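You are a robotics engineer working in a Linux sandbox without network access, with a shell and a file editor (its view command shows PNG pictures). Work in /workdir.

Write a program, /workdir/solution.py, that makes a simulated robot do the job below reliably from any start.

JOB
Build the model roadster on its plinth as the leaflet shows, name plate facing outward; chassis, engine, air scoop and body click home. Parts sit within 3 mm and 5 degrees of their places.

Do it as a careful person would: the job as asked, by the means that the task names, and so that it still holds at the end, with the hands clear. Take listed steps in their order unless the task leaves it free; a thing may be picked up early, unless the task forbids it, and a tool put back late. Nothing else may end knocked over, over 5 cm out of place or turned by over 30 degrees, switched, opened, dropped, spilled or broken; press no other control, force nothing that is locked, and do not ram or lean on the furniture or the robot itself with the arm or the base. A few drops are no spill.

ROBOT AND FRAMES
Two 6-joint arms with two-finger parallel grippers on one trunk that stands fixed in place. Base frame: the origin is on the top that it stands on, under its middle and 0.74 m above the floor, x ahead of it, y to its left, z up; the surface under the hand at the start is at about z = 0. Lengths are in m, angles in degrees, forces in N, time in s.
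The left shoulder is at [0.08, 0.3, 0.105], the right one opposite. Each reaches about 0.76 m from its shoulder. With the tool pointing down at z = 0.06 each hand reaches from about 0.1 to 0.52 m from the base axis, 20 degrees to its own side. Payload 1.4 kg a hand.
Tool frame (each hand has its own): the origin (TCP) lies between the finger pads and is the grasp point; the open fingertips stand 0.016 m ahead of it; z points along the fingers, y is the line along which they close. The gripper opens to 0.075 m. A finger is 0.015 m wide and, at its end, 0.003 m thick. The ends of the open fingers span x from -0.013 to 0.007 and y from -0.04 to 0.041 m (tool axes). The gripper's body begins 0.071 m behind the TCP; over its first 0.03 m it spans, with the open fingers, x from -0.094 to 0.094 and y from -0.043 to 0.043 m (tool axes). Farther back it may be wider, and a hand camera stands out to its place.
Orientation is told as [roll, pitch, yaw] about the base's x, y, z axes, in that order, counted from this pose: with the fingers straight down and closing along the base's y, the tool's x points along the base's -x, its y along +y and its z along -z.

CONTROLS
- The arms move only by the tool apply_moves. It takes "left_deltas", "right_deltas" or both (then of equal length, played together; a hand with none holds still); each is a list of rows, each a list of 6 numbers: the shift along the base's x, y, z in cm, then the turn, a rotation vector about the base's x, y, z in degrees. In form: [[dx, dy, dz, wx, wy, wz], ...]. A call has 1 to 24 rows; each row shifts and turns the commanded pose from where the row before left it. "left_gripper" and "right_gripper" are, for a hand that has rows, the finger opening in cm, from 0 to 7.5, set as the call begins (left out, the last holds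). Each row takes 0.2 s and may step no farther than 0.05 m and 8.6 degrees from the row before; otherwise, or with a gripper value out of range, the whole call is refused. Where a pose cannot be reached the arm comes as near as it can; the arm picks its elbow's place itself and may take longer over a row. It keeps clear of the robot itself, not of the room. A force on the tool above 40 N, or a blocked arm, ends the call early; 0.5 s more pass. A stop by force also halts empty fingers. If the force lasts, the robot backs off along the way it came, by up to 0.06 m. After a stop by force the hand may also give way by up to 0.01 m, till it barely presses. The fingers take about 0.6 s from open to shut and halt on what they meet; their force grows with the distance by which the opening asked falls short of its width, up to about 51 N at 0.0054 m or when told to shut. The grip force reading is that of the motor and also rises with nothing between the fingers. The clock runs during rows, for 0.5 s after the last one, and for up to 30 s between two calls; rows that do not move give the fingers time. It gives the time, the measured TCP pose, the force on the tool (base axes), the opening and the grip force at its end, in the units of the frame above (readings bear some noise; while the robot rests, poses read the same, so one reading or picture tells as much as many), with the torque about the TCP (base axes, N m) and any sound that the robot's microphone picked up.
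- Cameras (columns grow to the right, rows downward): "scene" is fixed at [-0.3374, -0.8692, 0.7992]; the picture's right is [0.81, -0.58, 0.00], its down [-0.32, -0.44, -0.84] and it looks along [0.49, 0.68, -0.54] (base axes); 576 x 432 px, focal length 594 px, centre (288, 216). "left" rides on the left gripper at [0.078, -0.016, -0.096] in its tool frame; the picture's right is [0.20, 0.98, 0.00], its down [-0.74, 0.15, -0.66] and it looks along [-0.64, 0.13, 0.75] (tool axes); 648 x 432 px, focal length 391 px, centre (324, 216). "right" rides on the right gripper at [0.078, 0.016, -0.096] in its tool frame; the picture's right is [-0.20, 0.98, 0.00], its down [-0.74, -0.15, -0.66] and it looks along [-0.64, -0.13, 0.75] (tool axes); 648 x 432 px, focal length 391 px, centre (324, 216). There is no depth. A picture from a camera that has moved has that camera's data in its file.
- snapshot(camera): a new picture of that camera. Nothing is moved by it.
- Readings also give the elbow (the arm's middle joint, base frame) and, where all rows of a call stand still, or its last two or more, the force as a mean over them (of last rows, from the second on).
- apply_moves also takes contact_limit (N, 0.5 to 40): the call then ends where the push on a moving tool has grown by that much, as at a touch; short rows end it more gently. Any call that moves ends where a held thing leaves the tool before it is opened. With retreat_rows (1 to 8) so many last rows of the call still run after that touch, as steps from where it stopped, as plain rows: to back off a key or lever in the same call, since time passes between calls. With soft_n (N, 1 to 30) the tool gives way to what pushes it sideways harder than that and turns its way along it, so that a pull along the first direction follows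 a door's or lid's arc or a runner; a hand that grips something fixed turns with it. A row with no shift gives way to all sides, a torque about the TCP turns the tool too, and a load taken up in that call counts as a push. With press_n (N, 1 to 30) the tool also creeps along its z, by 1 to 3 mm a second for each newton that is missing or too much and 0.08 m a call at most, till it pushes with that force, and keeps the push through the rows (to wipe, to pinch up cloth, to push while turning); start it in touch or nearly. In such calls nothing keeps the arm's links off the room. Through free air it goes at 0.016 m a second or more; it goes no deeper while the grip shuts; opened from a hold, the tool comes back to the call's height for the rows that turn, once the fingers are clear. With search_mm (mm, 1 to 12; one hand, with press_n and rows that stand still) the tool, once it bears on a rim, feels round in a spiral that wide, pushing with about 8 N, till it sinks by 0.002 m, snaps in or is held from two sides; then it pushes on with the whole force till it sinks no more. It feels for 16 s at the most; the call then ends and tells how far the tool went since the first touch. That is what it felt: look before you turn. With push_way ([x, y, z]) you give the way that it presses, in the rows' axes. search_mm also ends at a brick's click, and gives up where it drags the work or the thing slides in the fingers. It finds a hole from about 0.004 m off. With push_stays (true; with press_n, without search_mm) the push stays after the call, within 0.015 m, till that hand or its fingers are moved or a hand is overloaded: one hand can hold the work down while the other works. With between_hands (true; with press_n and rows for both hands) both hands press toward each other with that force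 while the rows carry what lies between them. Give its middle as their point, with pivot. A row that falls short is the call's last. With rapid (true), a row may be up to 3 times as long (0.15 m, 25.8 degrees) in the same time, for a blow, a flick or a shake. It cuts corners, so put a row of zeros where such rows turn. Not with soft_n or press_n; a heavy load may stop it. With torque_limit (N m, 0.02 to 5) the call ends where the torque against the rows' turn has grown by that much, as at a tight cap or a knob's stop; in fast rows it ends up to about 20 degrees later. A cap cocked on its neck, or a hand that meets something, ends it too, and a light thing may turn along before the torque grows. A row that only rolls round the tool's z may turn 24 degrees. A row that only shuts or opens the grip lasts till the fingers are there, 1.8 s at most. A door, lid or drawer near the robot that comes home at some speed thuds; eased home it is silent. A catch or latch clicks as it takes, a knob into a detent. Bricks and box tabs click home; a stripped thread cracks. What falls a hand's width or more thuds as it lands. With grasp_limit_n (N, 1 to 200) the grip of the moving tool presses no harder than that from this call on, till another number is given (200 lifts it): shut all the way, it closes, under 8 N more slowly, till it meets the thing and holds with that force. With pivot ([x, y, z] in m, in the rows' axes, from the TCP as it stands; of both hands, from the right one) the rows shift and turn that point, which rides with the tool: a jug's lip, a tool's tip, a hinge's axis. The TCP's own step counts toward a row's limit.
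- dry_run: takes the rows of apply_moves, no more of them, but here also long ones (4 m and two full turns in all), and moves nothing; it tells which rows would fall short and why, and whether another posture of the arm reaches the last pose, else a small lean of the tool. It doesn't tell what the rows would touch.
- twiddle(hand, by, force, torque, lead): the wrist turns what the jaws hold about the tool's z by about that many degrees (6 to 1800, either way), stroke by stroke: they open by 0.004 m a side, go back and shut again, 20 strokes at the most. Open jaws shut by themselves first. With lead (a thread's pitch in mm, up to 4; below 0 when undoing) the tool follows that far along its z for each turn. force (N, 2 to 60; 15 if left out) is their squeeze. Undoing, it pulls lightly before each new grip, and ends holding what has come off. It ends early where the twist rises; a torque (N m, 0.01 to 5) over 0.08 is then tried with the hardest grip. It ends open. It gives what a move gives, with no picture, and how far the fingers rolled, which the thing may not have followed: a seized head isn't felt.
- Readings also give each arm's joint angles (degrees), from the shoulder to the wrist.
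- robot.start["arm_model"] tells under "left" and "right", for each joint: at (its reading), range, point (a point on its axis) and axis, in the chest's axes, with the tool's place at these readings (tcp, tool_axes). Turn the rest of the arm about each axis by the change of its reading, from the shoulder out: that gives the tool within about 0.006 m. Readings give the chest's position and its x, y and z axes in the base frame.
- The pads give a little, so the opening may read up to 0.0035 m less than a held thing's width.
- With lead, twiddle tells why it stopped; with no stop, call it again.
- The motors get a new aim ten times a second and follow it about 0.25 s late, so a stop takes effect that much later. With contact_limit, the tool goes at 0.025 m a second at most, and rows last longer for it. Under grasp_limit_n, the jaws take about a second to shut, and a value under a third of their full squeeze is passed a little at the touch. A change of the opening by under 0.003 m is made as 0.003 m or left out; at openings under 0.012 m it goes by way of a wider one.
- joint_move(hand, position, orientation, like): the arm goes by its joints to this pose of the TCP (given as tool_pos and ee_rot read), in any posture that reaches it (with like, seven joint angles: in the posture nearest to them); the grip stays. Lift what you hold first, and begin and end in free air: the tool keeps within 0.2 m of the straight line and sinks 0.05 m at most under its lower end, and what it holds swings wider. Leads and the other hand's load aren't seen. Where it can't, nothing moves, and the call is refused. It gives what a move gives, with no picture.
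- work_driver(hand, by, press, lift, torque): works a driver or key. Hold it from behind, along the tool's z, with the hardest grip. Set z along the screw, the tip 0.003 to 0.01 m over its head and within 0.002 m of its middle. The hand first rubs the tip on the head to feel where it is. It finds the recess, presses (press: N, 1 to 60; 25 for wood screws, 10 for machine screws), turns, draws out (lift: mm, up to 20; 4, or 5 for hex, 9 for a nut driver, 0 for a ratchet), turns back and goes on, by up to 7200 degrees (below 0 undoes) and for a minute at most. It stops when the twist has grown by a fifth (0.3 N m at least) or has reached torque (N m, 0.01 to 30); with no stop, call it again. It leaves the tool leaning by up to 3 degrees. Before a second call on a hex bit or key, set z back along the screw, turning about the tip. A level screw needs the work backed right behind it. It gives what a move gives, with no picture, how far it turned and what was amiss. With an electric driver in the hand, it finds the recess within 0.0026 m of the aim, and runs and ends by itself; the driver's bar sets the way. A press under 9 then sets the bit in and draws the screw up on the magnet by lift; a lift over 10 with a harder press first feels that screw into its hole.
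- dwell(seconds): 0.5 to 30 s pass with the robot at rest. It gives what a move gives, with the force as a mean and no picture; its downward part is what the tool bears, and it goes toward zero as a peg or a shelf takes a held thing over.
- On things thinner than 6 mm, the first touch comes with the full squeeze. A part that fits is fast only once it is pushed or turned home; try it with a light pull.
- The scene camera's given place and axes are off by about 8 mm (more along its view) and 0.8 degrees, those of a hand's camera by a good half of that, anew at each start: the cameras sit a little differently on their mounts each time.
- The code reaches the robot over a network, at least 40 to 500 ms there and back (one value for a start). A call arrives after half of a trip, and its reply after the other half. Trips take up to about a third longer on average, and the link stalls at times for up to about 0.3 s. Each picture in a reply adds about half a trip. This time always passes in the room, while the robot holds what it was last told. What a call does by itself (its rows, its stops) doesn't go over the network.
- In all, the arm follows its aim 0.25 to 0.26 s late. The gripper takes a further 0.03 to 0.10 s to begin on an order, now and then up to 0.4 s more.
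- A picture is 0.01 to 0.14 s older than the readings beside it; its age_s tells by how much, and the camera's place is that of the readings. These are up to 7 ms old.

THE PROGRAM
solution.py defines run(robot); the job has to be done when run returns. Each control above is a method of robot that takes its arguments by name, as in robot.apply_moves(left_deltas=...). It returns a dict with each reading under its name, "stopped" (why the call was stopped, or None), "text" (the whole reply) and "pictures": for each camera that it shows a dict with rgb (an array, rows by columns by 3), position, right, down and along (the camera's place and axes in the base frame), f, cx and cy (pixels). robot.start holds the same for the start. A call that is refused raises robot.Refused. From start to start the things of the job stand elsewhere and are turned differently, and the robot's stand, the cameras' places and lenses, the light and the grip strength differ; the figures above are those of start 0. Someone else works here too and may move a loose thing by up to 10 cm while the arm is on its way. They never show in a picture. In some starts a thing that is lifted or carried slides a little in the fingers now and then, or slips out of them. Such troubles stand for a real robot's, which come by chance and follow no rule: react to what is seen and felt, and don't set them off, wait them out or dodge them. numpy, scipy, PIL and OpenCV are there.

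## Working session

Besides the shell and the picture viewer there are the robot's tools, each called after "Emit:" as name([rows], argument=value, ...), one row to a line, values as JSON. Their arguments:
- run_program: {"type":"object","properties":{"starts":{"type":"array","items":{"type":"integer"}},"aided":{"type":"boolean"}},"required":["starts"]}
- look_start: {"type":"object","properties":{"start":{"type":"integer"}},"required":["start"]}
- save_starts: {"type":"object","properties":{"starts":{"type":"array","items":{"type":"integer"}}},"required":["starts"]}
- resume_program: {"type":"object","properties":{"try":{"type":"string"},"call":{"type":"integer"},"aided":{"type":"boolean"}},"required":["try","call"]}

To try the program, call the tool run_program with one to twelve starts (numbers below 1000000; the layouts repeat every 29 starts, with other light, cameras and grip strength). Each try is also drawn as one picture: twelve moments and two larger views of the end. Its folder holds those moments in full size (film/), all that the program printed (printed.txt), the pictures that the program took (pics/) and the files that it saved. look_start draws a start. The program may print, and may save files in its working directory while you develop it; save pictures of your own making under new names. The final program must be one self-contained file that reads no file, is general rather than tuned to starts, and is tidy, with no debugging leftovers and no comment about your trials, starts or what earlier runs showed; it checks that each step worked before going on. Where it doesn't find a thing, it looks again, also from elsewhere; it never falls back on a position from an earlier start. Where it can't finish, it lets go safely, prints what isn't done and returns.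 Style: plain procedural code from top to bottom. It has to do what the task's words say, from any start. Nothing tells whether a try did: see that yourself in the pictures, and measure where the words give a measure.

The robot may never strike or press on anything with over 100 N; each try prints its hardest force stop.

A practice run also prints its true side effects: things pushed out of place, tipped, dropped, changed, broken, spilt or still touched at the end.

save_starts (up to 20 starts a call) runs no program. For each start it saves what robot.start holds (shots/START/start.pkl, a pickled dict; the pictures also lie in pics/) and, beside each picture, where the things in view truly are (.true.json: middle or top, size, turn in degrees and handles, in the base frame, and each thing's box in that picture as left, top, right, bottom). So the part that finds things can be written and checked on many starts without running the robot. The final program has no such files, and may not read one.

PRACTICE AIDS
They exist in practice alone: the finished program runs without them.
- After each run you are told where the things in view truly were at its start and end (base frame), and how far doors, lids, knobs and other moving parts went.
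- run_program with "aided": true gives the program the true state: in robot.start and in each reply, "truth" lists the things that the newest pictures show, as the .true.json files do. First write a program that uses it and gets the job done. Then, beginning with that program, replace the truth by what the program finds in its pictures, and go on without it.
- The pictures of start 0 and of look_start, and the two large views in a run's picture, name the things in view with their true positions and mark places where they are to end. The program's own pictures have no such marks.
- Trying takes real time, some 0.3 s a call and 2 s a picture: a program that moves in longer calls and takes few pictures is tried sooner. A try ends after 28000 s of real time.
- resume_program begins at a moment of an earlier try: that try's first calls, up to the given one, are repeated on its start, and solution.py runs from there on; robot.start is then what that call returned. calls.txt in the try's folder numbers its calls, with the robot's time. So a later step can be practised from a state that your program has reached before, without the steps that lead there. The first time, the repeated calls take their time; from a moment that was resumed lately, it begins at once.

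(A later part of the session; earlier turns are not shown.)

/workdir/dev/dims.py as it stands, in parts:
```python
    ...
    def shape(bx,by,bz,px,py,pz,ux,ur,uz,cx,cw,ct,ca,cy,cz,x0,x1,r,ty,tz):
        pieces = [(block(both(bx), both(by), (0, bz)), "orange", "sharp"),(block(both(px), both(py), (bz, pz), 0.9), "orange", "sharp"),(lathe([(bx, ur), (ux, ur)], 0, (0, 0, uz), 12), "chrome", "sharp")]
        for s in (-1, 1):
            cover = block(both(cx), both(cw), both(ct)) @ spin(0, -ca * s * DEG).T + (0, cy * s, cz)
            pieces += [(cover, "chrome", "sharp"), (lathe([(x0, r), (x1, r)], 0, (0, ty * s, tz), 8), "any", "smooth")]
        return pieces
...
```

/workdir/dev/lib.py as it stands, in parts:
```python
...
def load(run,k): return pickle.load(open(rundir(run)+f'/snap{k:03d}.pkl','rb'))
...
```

View /tmp/m0.jpg

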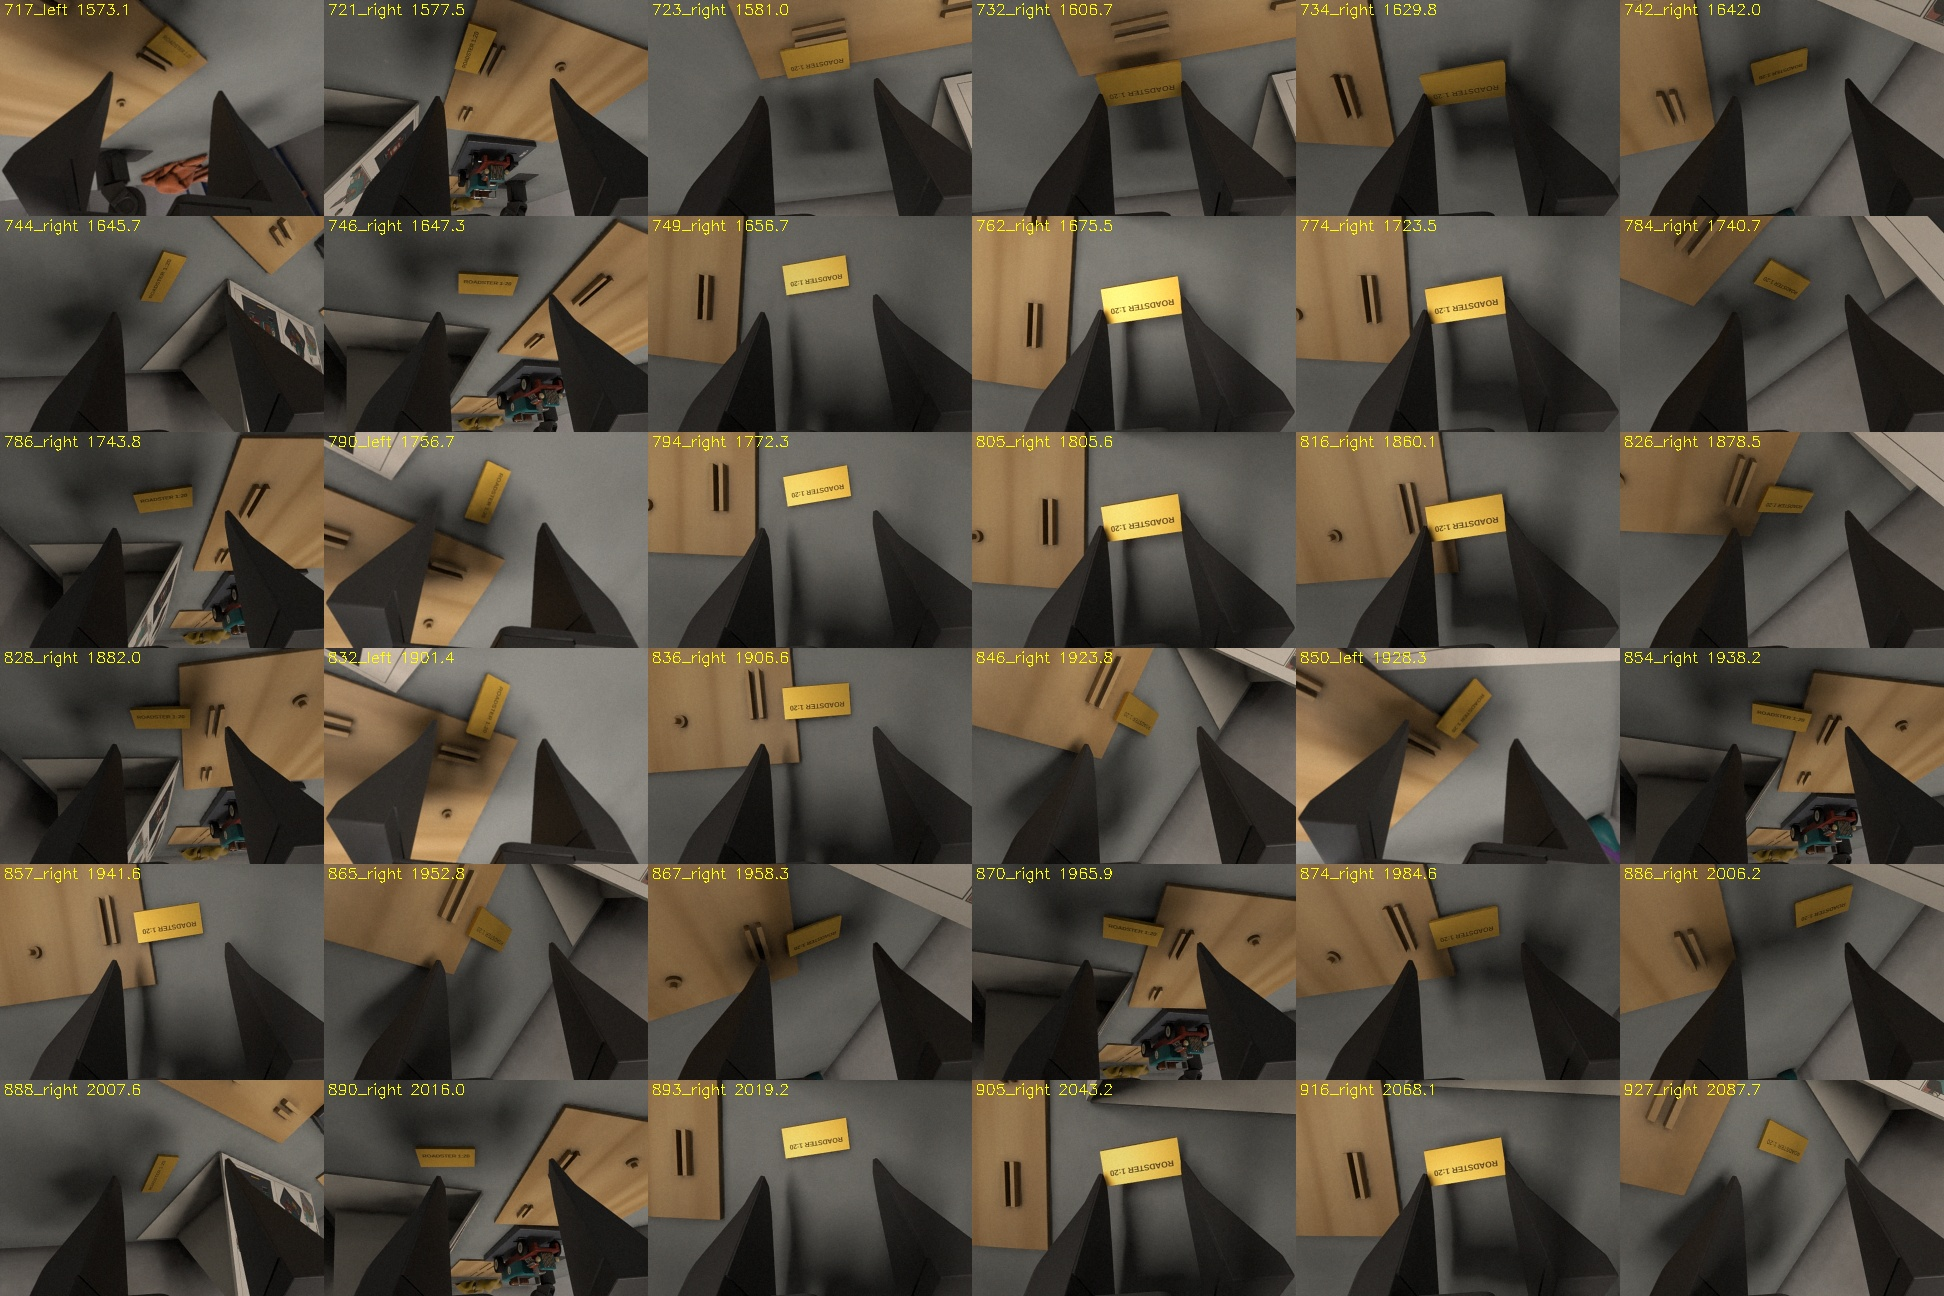

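View /tmp/m1.jpg

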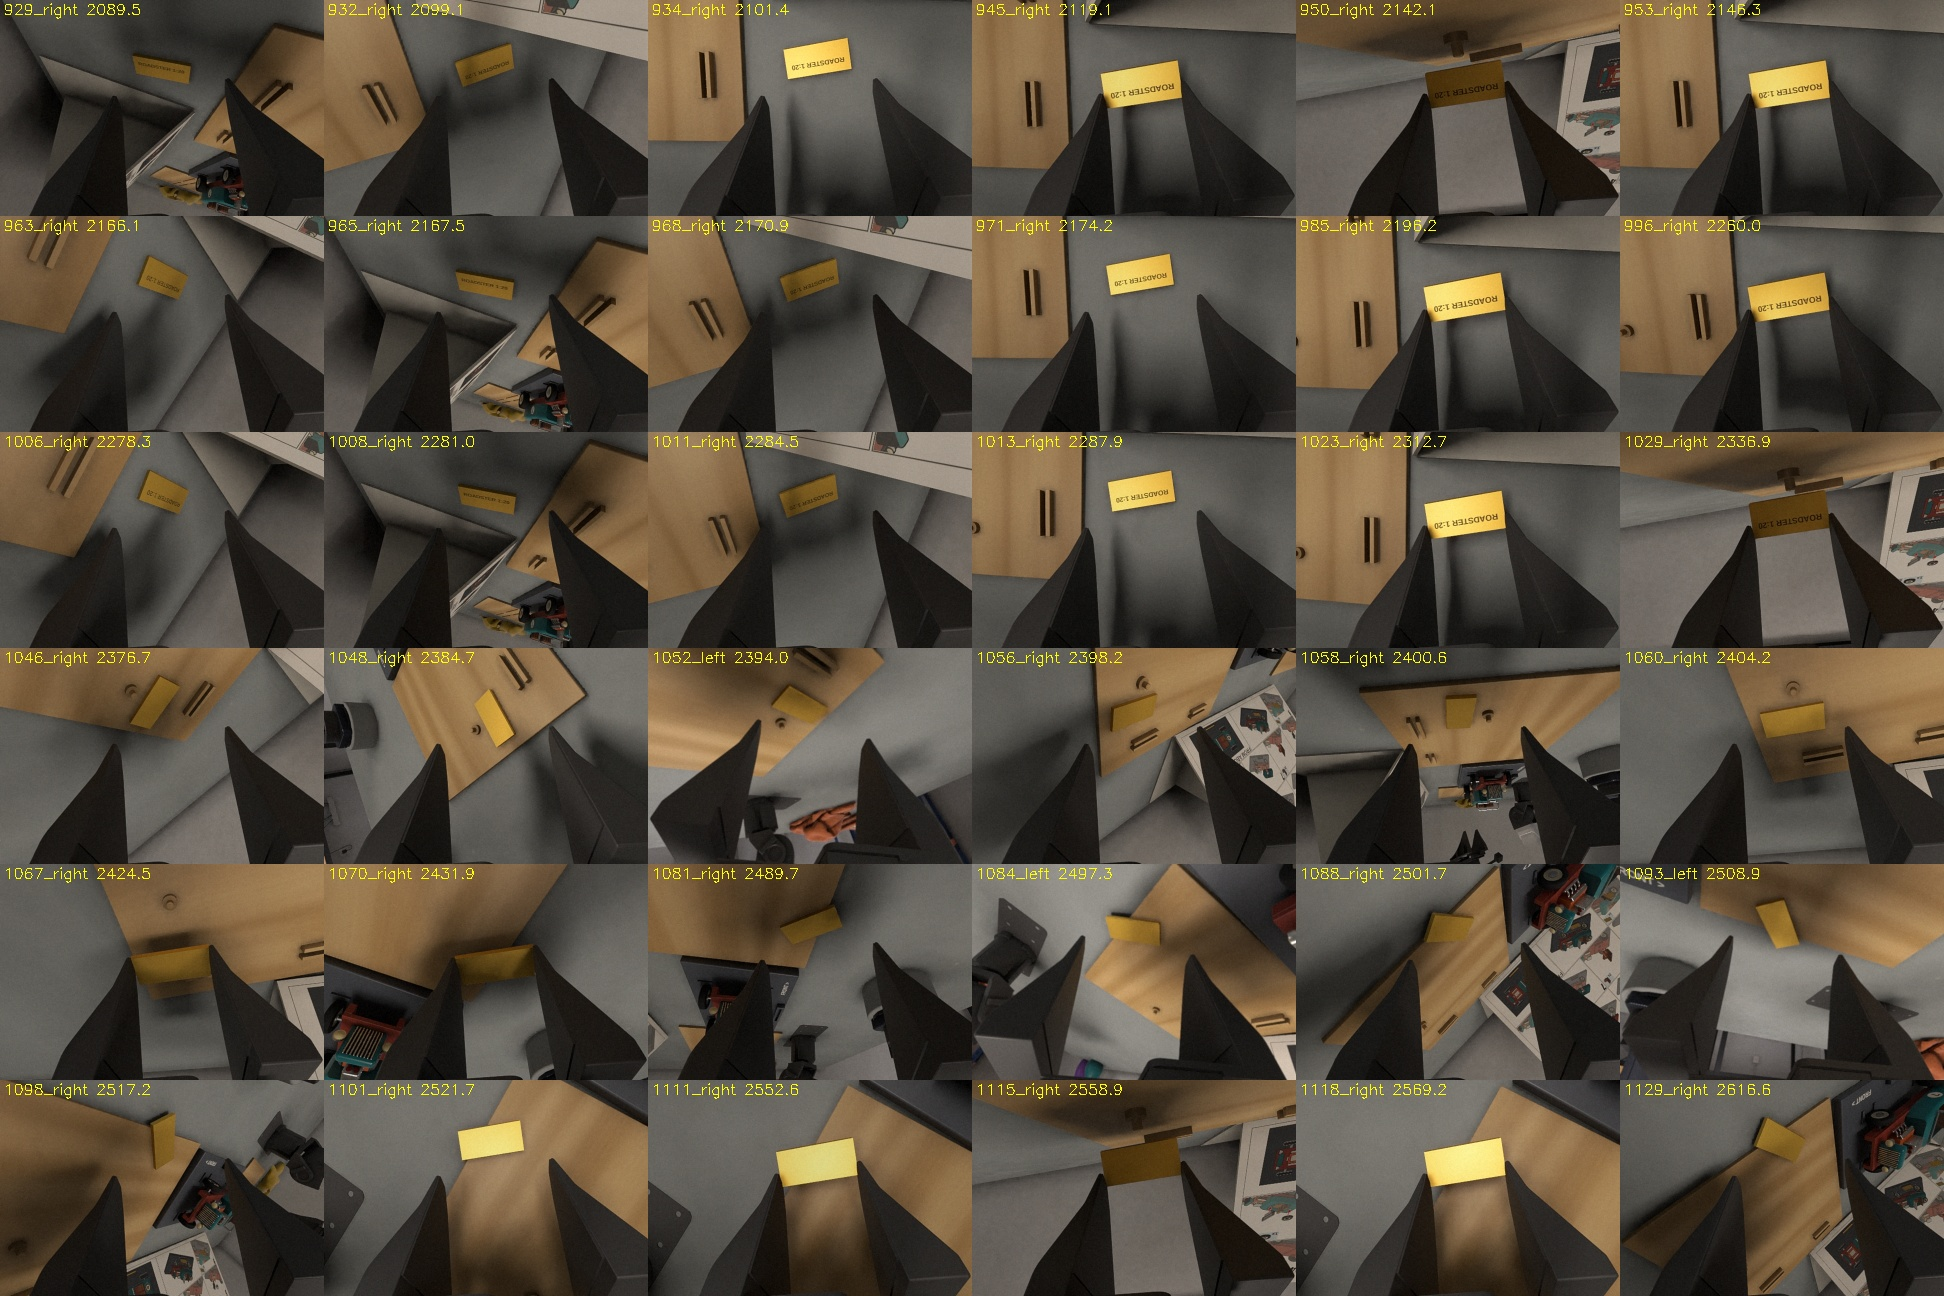

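View /tmp/m2.jpg

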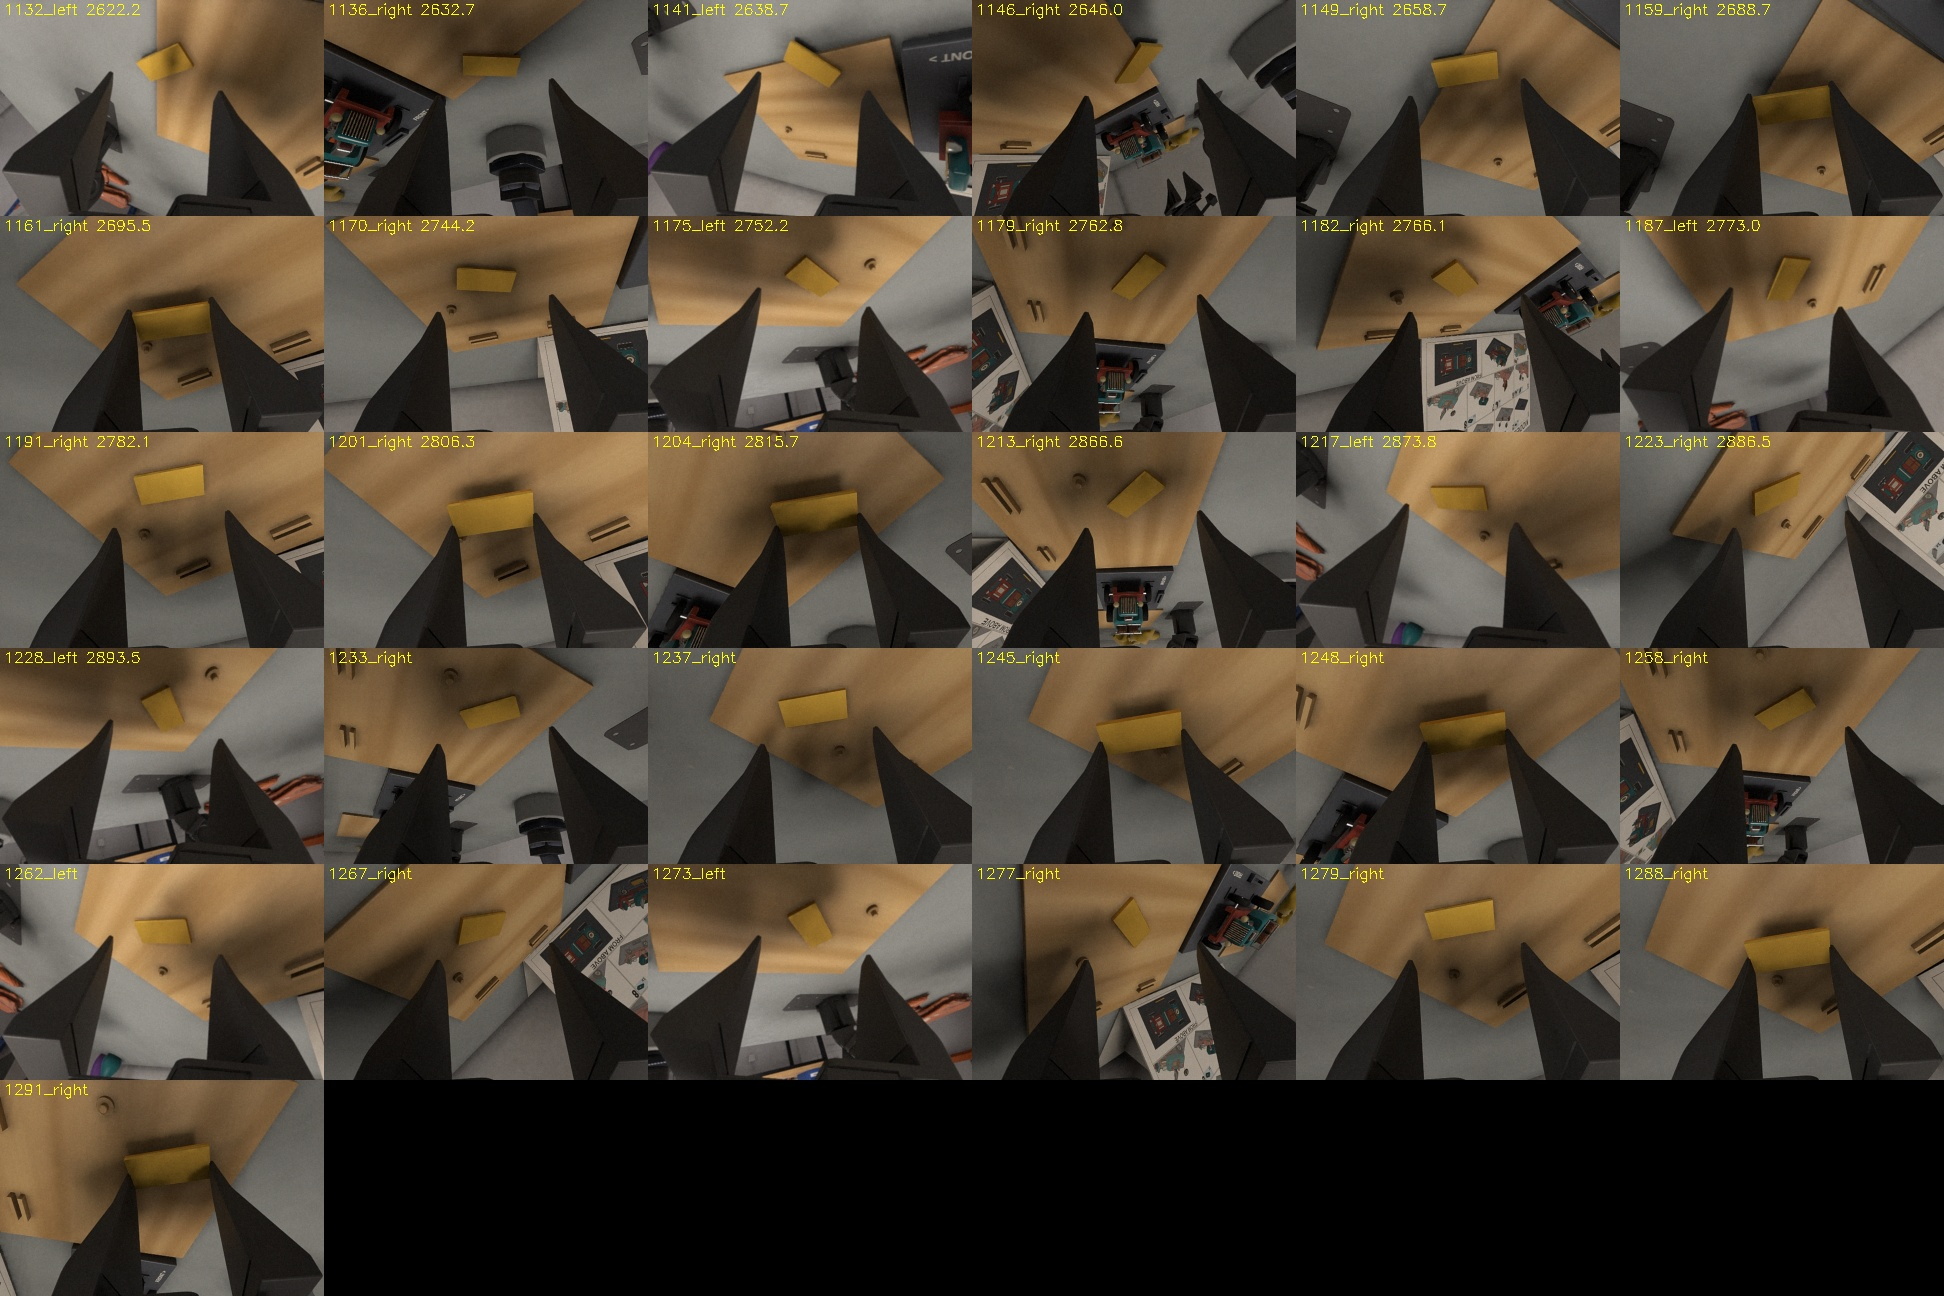

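```bash
cd /workdir; python - <<'E'
import glob,os,cv2,numpy as np
fs=sorted([f for f in glob.glob('runs/041_start175/pics/*.png') if 'scene' not in f],key=lambda f:int(os.path.basename(f).split('_')[0]))
fs=[f for f in fs if 595<=int(os.path.basename(f).split('_')[0])<=723]
print(len(fs))
ims=[]
for f in fs:
    im=cv2.resize(cv2.imread(f),(378,252),interpolation=cv2.INTER_AREA);cv2.putText(im,os.path.basename(f)[:-4],(3,14),0,.5,(0,255,255),1);ims.append(im)
ims+=[np.zeros_like(ims[0])]*(-len(ims)%5)
cv2.imwrite(f'/tmp/m0.jpg',np.vstack([np.hstack(ims[i:i+5]) for i in range(0,len(ims),5)]))
E
cat src/45_move.py
```

```text
27


# ---------------------------------------------------------------- moving

PLAY = np.radians([0.13, 0, 0, 0, 0.1, 0.1])
LAG = np.radians([0.15, 0.32, 0.2, 0.21, 0.18, 0.19]) + PLAY

# An arm's errors: the shift and turn of its foot, each joint's offset, each joint's sag per N m, the shift and turn of its tool.
USUAL_ERRORS = np.r_[0, 0, 0, np.radians([0, -0.9, 0]), np.zeros(6), np.radians([0, 0.03, 0.03, 0.27, 0.27, 0]),
                     -0.9 * MM, 0, -1.5 * MM, 0, 0, 0]


def read_pose(reply, hand):
    R = Rotation.from_euler("xyz", reply[hand + "_ee_rot"], degrees=True).as_matrix()
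    return pose(R @ DOWNWARD, reply[hand + "_tool_pos"])


def camera_pose(shot):
    return pose(Rotation.from_matrix(np.c_[shot["right"], shot["down"], shot["along"]]).as_matrix(), shot["position"])


def new_arm(robot, hand):
    tool = read_pose(robot.start, hand)
    angles = solve(SIDES[hand], tool)
    mount = inv(tool) @ camera_pose(robot.start["pictures"][hand])
    return {"robot": robot, "hand": hand, "side": SIDES[hand], "angles": angles, "aim": angles, "bias": np.zeros(6),
            "errors": USUAL_ERRORS, "read_mount": mount, "mount": mount, "opening": robot.start[hand + "_opening"],
            "load": None, "failures": [], "clicked": False}


def mirrored(arm, degrees):
    """Joint angles given for the left arm, for either arm."""
    return np.radians(degrees) * np.array([arm["side"], 1, 1, 1, arm["side"], arm["side"]])


def tool_now(arm):
    return tool_at(arm, arm["angles"])


def follow_motors(arm, tool):
    """Take in a reading of the tool's pose; a joint with play moves only once its motor has crossed that."""
    motors = solve(arm["side"], tool)
    arm["angles"] = arm["angles"].clip(motors - PLAY, motors + PLAY)


def stops_along(arm, path):
    """Joint angles, a row apart, that take the commanded pose through these."""
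    stops, pace = [arm["aim"]], 0.7 if arm["load"] else 1
    for goal in path:
        fine = links(arm["side"], np.linspace(stops[-1], goal, 9))[:, 6]
        count = 8 * max(max(d / 0.04, a / (7.5 * DEG)) for d, a in map(apart, fine, fine[1:])) / pace
        stops += list(np.linspace(stops[-1], goal, int(count) + 2)[1:])
    return np.array(stops)


def drive(arm, path, opening=None):
    """Command the arm through joint angles, listening for a snap or a pop. Tells whether it ran to their end."""
    hand, stops = arm["hand"], stops_along(arm, path)
    grip = {} if opening is None else {hand + "_gripper": float(np.clip(opening * 100, 0, 7.5))}
    for some in (stops[first:first + 25] for first in range(0, len(stops) - 1, 24)):
        poses = links(arm["side"], some)[:, 6]
        rows = {hand + "_deltas": [(between(A, B) / np.repeat([0.01, DEG], 3)).tolist() for A, B in zip(poses, poses[1:])]}
        try:
            if own_room(arm, some, 0.075).min() < 0.03 and "short" in arm["robot"].dry_run(**rows)["text"]:
                arm["failures"].append((path[-1], 4))
                return False
            reply = arm["robot"].apply_moves(**rows, **grip)
        except arm["robot"].Refused:
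            return False
        follow_motors(arm, read_pose(reply, hand))
        arm["aim"], arm["opening"] = some[-1], reply[hand + "_opening"]
        snapped, popped = reply["text"].rfind("snap"), reply["text"].rfind("pop")
        arm["clicked"] = arm["clicked"] if snapped == popped else snapped > popped
        if "leant" in reply["text"]:
            arm["failures"].append((arm["angles"], 4))
        if reply["stopped"] or "short" in reply["text"]:
            arm["aim"], arm["bias"] = arm["angles"], np.zeros(6)
            return False
    return True


def set_fingers(arm, opening):
    return drive(arm, [arm["aim"]] * 5, opening)


def lag_between(begin, end):
    """By how much the joints trail their command after a move."""
    return LAG * np.tanh((end - begin) / (0.12 * DEG))


def learn_bias(arm, begin):
    """Learn from a move through free air by how much the joints stand off their command, their lag aside."""
    miss = arm["aim"] - arm["angles"] - lag_between(begin, arm["angles"]) - arm["bias"]
    arm["bias"] = arm["bias"] + 0.25 * miss.clip(-0.6 * DEG, 0.6 * DEG)


def glide(arm, goal, step=0.004):
    """Move the tool straight to a pose, allowing for the lag of the joints."""
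    begin = tool_now(arm)
    move = between(begin, goal)
    count = int(max(np.linalg.norm(move[:3]), 0.15 * np.linalg.norm(move[3:])) / step) + 1
    path = angles_for(arm, np.array([nudged(begin, move * k / count) for k in range(1, count + 1)]))
    return leeway(path).min() > 0 and drive(arm, list(path + lag_between(arm["angles"], path[-1]) + arm["bias"]))


def settle(arm, goal, within=MM, tries=3):
    """Bring the tool to a pose in free air, as nearly as friction lets it. Tells whether it came near."""
    for k in range(tries + 1):
        miss, begin = between(tool_now(arm), goal), arm["angles"]
        if k == tries or np.linalg.norm(miss[:3] * (1, 1, 0.6)) < within and np.linalg.norm(miss[3:]) < DEG:
            return np.linalg.norm(miss[:3]) < 0.005
        if not glide(arm, goal):
            return False
        learn_bias(arm, begin)


def push(arm, stances, force, point):
    """Wind the joints up from each of these tool poses in turn, so that the tool presses down at a point with this force.

    The arm is stiffest along a slant, so a shift away from the last pose would ease or add to the force; that is made up for.
    """
    angles = angles_for(arm, np.array(stances))
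    if not np.isfinite(angles).all():
        return False
    J = jacobian(arm, angles[-1], point)[:3]
    eased = 0.7 * (angles - angles[-1]) @ J.T @ np.linalg.inv(J / STIFFNESS @ J.T)[2]
    aims = (angles + arm["bias"] - np.outer(force + eased, J[2] / STIFFNESS)).clip(LOWEST + DEG, HIGHEST - DEG)
    return drive(arm, [(arm["aim"] + aims[0]) / 2, *aims, aims[-1]])


def holding(arm):
    """Whether the fingers stand as far apart as the part that they took."""
    return abs(arm["opening"] - arm["width"] + 0.0015) < 0.0035 and arm["opening"] > 0.001
```

View /tmp/m0.jpg

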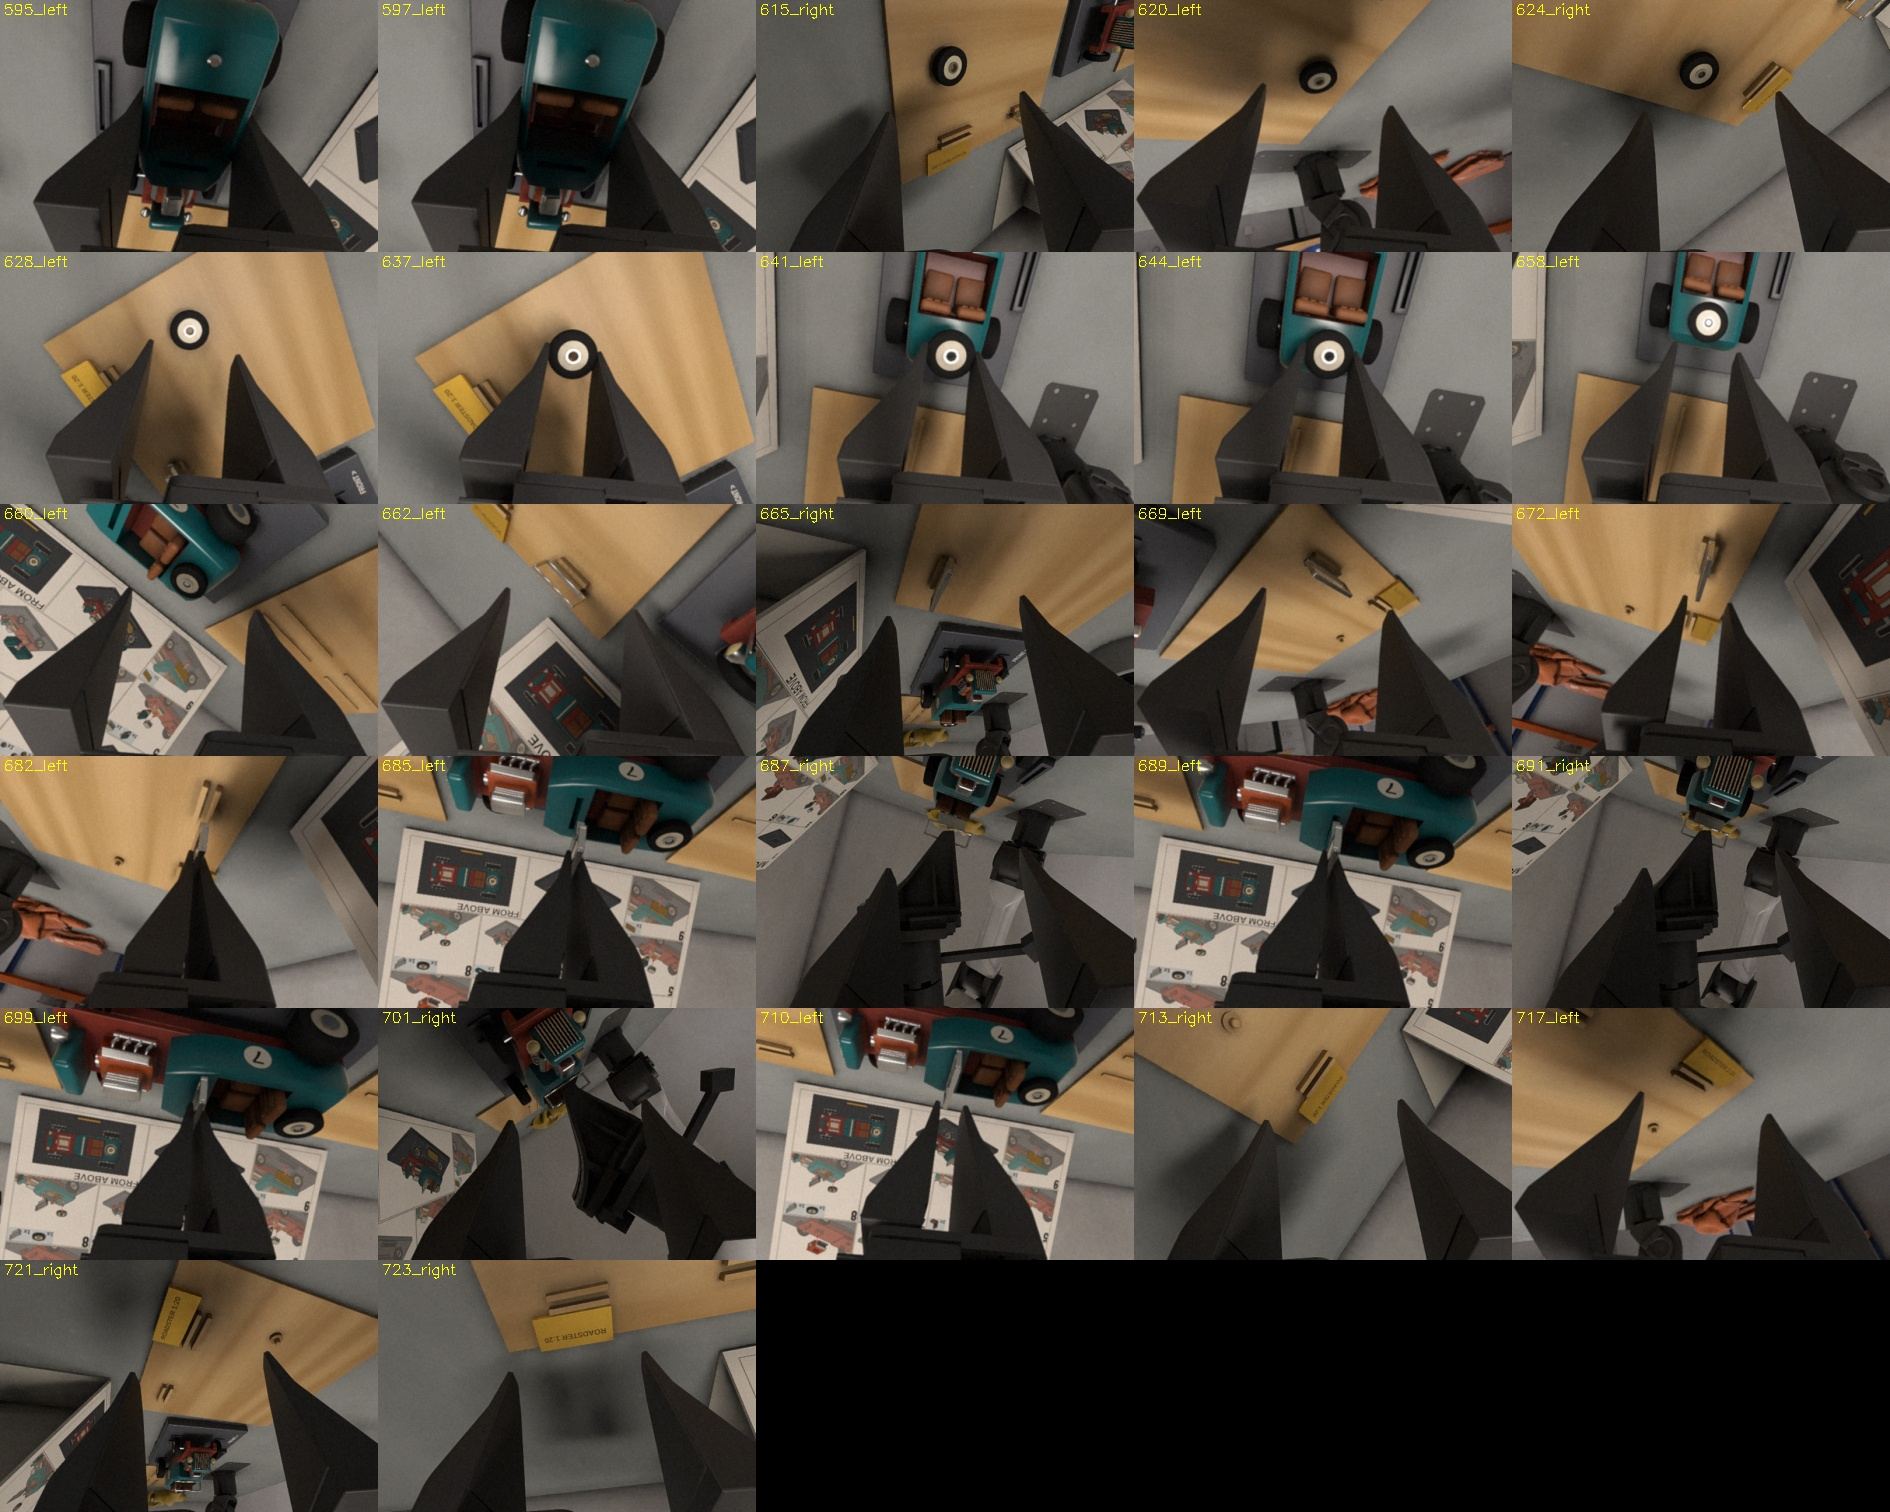

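```bash
cd /workdir; python - <<'E'
import glob,os,cv2,numpy as np,json
t=json.load(open('shots/175/pics/000_scene.true.json'))
print(t if not isinstance(t,(list,dict)) else [ (x.get('name'),x.get('middle') or x.get('top'),x.get('turn')) for x in (t if isinstance(t,list) else t.get('things',t))])
E
```

```text
[('model plinth', None, None), ('thin-tyred axle', None, None), ('fat-tyred axle', None, None), ('model radiator', None, None), ('bucket seat', None, None), ('bucket seat', None, None), ('spare wheel', None, None), ('model windscreen', None, None), ('name plate', None, None), ('model chassis', None, None), ('model engine', None, None), ('air scoop', None, None), ('roadster body', None, None), ('chassis parts board', None, None), ('roadster leaflet', None, None), ('coach parts board', None, None)]
```

```bash
cd /workdir; python - <<'E'
import glob,os,cv2,numpy as np,json
t=json.load(open('shots/175/pics/000_scene.true.json'))
t=t if isinstance(t,list) else t['things']
for x in t:
    if x['name'] in('name plate','coach parts board','roadster body','bucket seat'): print(x)
x=[x for x in t if x['name']=='name plate'][0]
P=np.array([v for k,v in x.items() if isinstance(v,list) and len(v)==3][0]);print(P)
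fs=sorted([f for f in glob.glob('runs/041_start175/pics/*.png')],key=lambda f:int(os.path.basename(f).split('_')[0]))
ims=[]
for f in fs:
    if int(os.path.basename(f).split('_')[0])>625: break
    j=json.load(open(f[:-3]+'json'));d=P-j['position'];z=d@j['along']
    if z<.03: continue
    u,v=j['cx']+j['f']*(d@j['right'])/z,j['cy']+j['f']*(d@j['down'])/z
    im=cv2.imread(f);h,w=im.shape[:2]
    if not(0<u<w and 0<v<h): continue
    r=.06*j['f']/z;s=100/r
    c=cv2.warpAffine(im,np.array([[s,0,100-s*u],[0,s,100-s*v]]),(200,200),flags=cv2.INTER_CUBIC);cv2.putText(c,os.path.basename(f)[:-4],(3,14),0,.5,(0,255,255),1);ims.append(c)
print(len(ims))
ims+=[np.zeros_like(ims[0])]*(-len(ims)%9)
cv2.imwrite(f'/tmp/m0.jpg',np.vstack([np.hstack(ims[i:i+9]) for i in range(0,len(ims),9)]))
E
```

```text
{'name': 'bucket seat', 'centre': [0.247, -0.047, 0.022], 'size': [0.027, 0.02, 0.032], 'yaw': -79.0, 'tilt': 0, 'foot_top_z': [0.006, 0.038], 'box': [340, 264, 357, 285]}
{'name': 'bucket seat', 'centre': [0.373, -0.18, 0.014], 'size': [0.027, 0.02, 0.032], 'yaw': 153.0, 'tilt': 90, 'foot_top_z': [0.0, 0.027], 'box': [433, 273, 452, 288]}
{'name': 'name plate', 'centre': [0.314, -0.191, 0.019], 'size': [0.054, 0.004, 0.026], 'yaw': -90.0, 'tilt': 0, 'foot_top_z': [0.006, 0.032], 'box': [416, 289, 444, 314]}
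{'name': 'roadster body', 'centre': [0.13, -0.133, 0.023], 'size': [0.112, 0.058, 0.034], 'yaw': 28.0, 'tilt': 0, 'foot_top_z': [0.006, 0.04], 'box': [318, 313, 361, 383]}
{'name': 'coach parts board', 'centre': [0.235, -0.141, 0.008], 'size': [0.22, 0.22, 0.016], 'yaw': -90.0, 'tilt': 0, 'foot_top_z': [0.0, 0.016], 'box': [298, 243, 456, 400]}
[ 0.314 -0.191  0.019]
46
```

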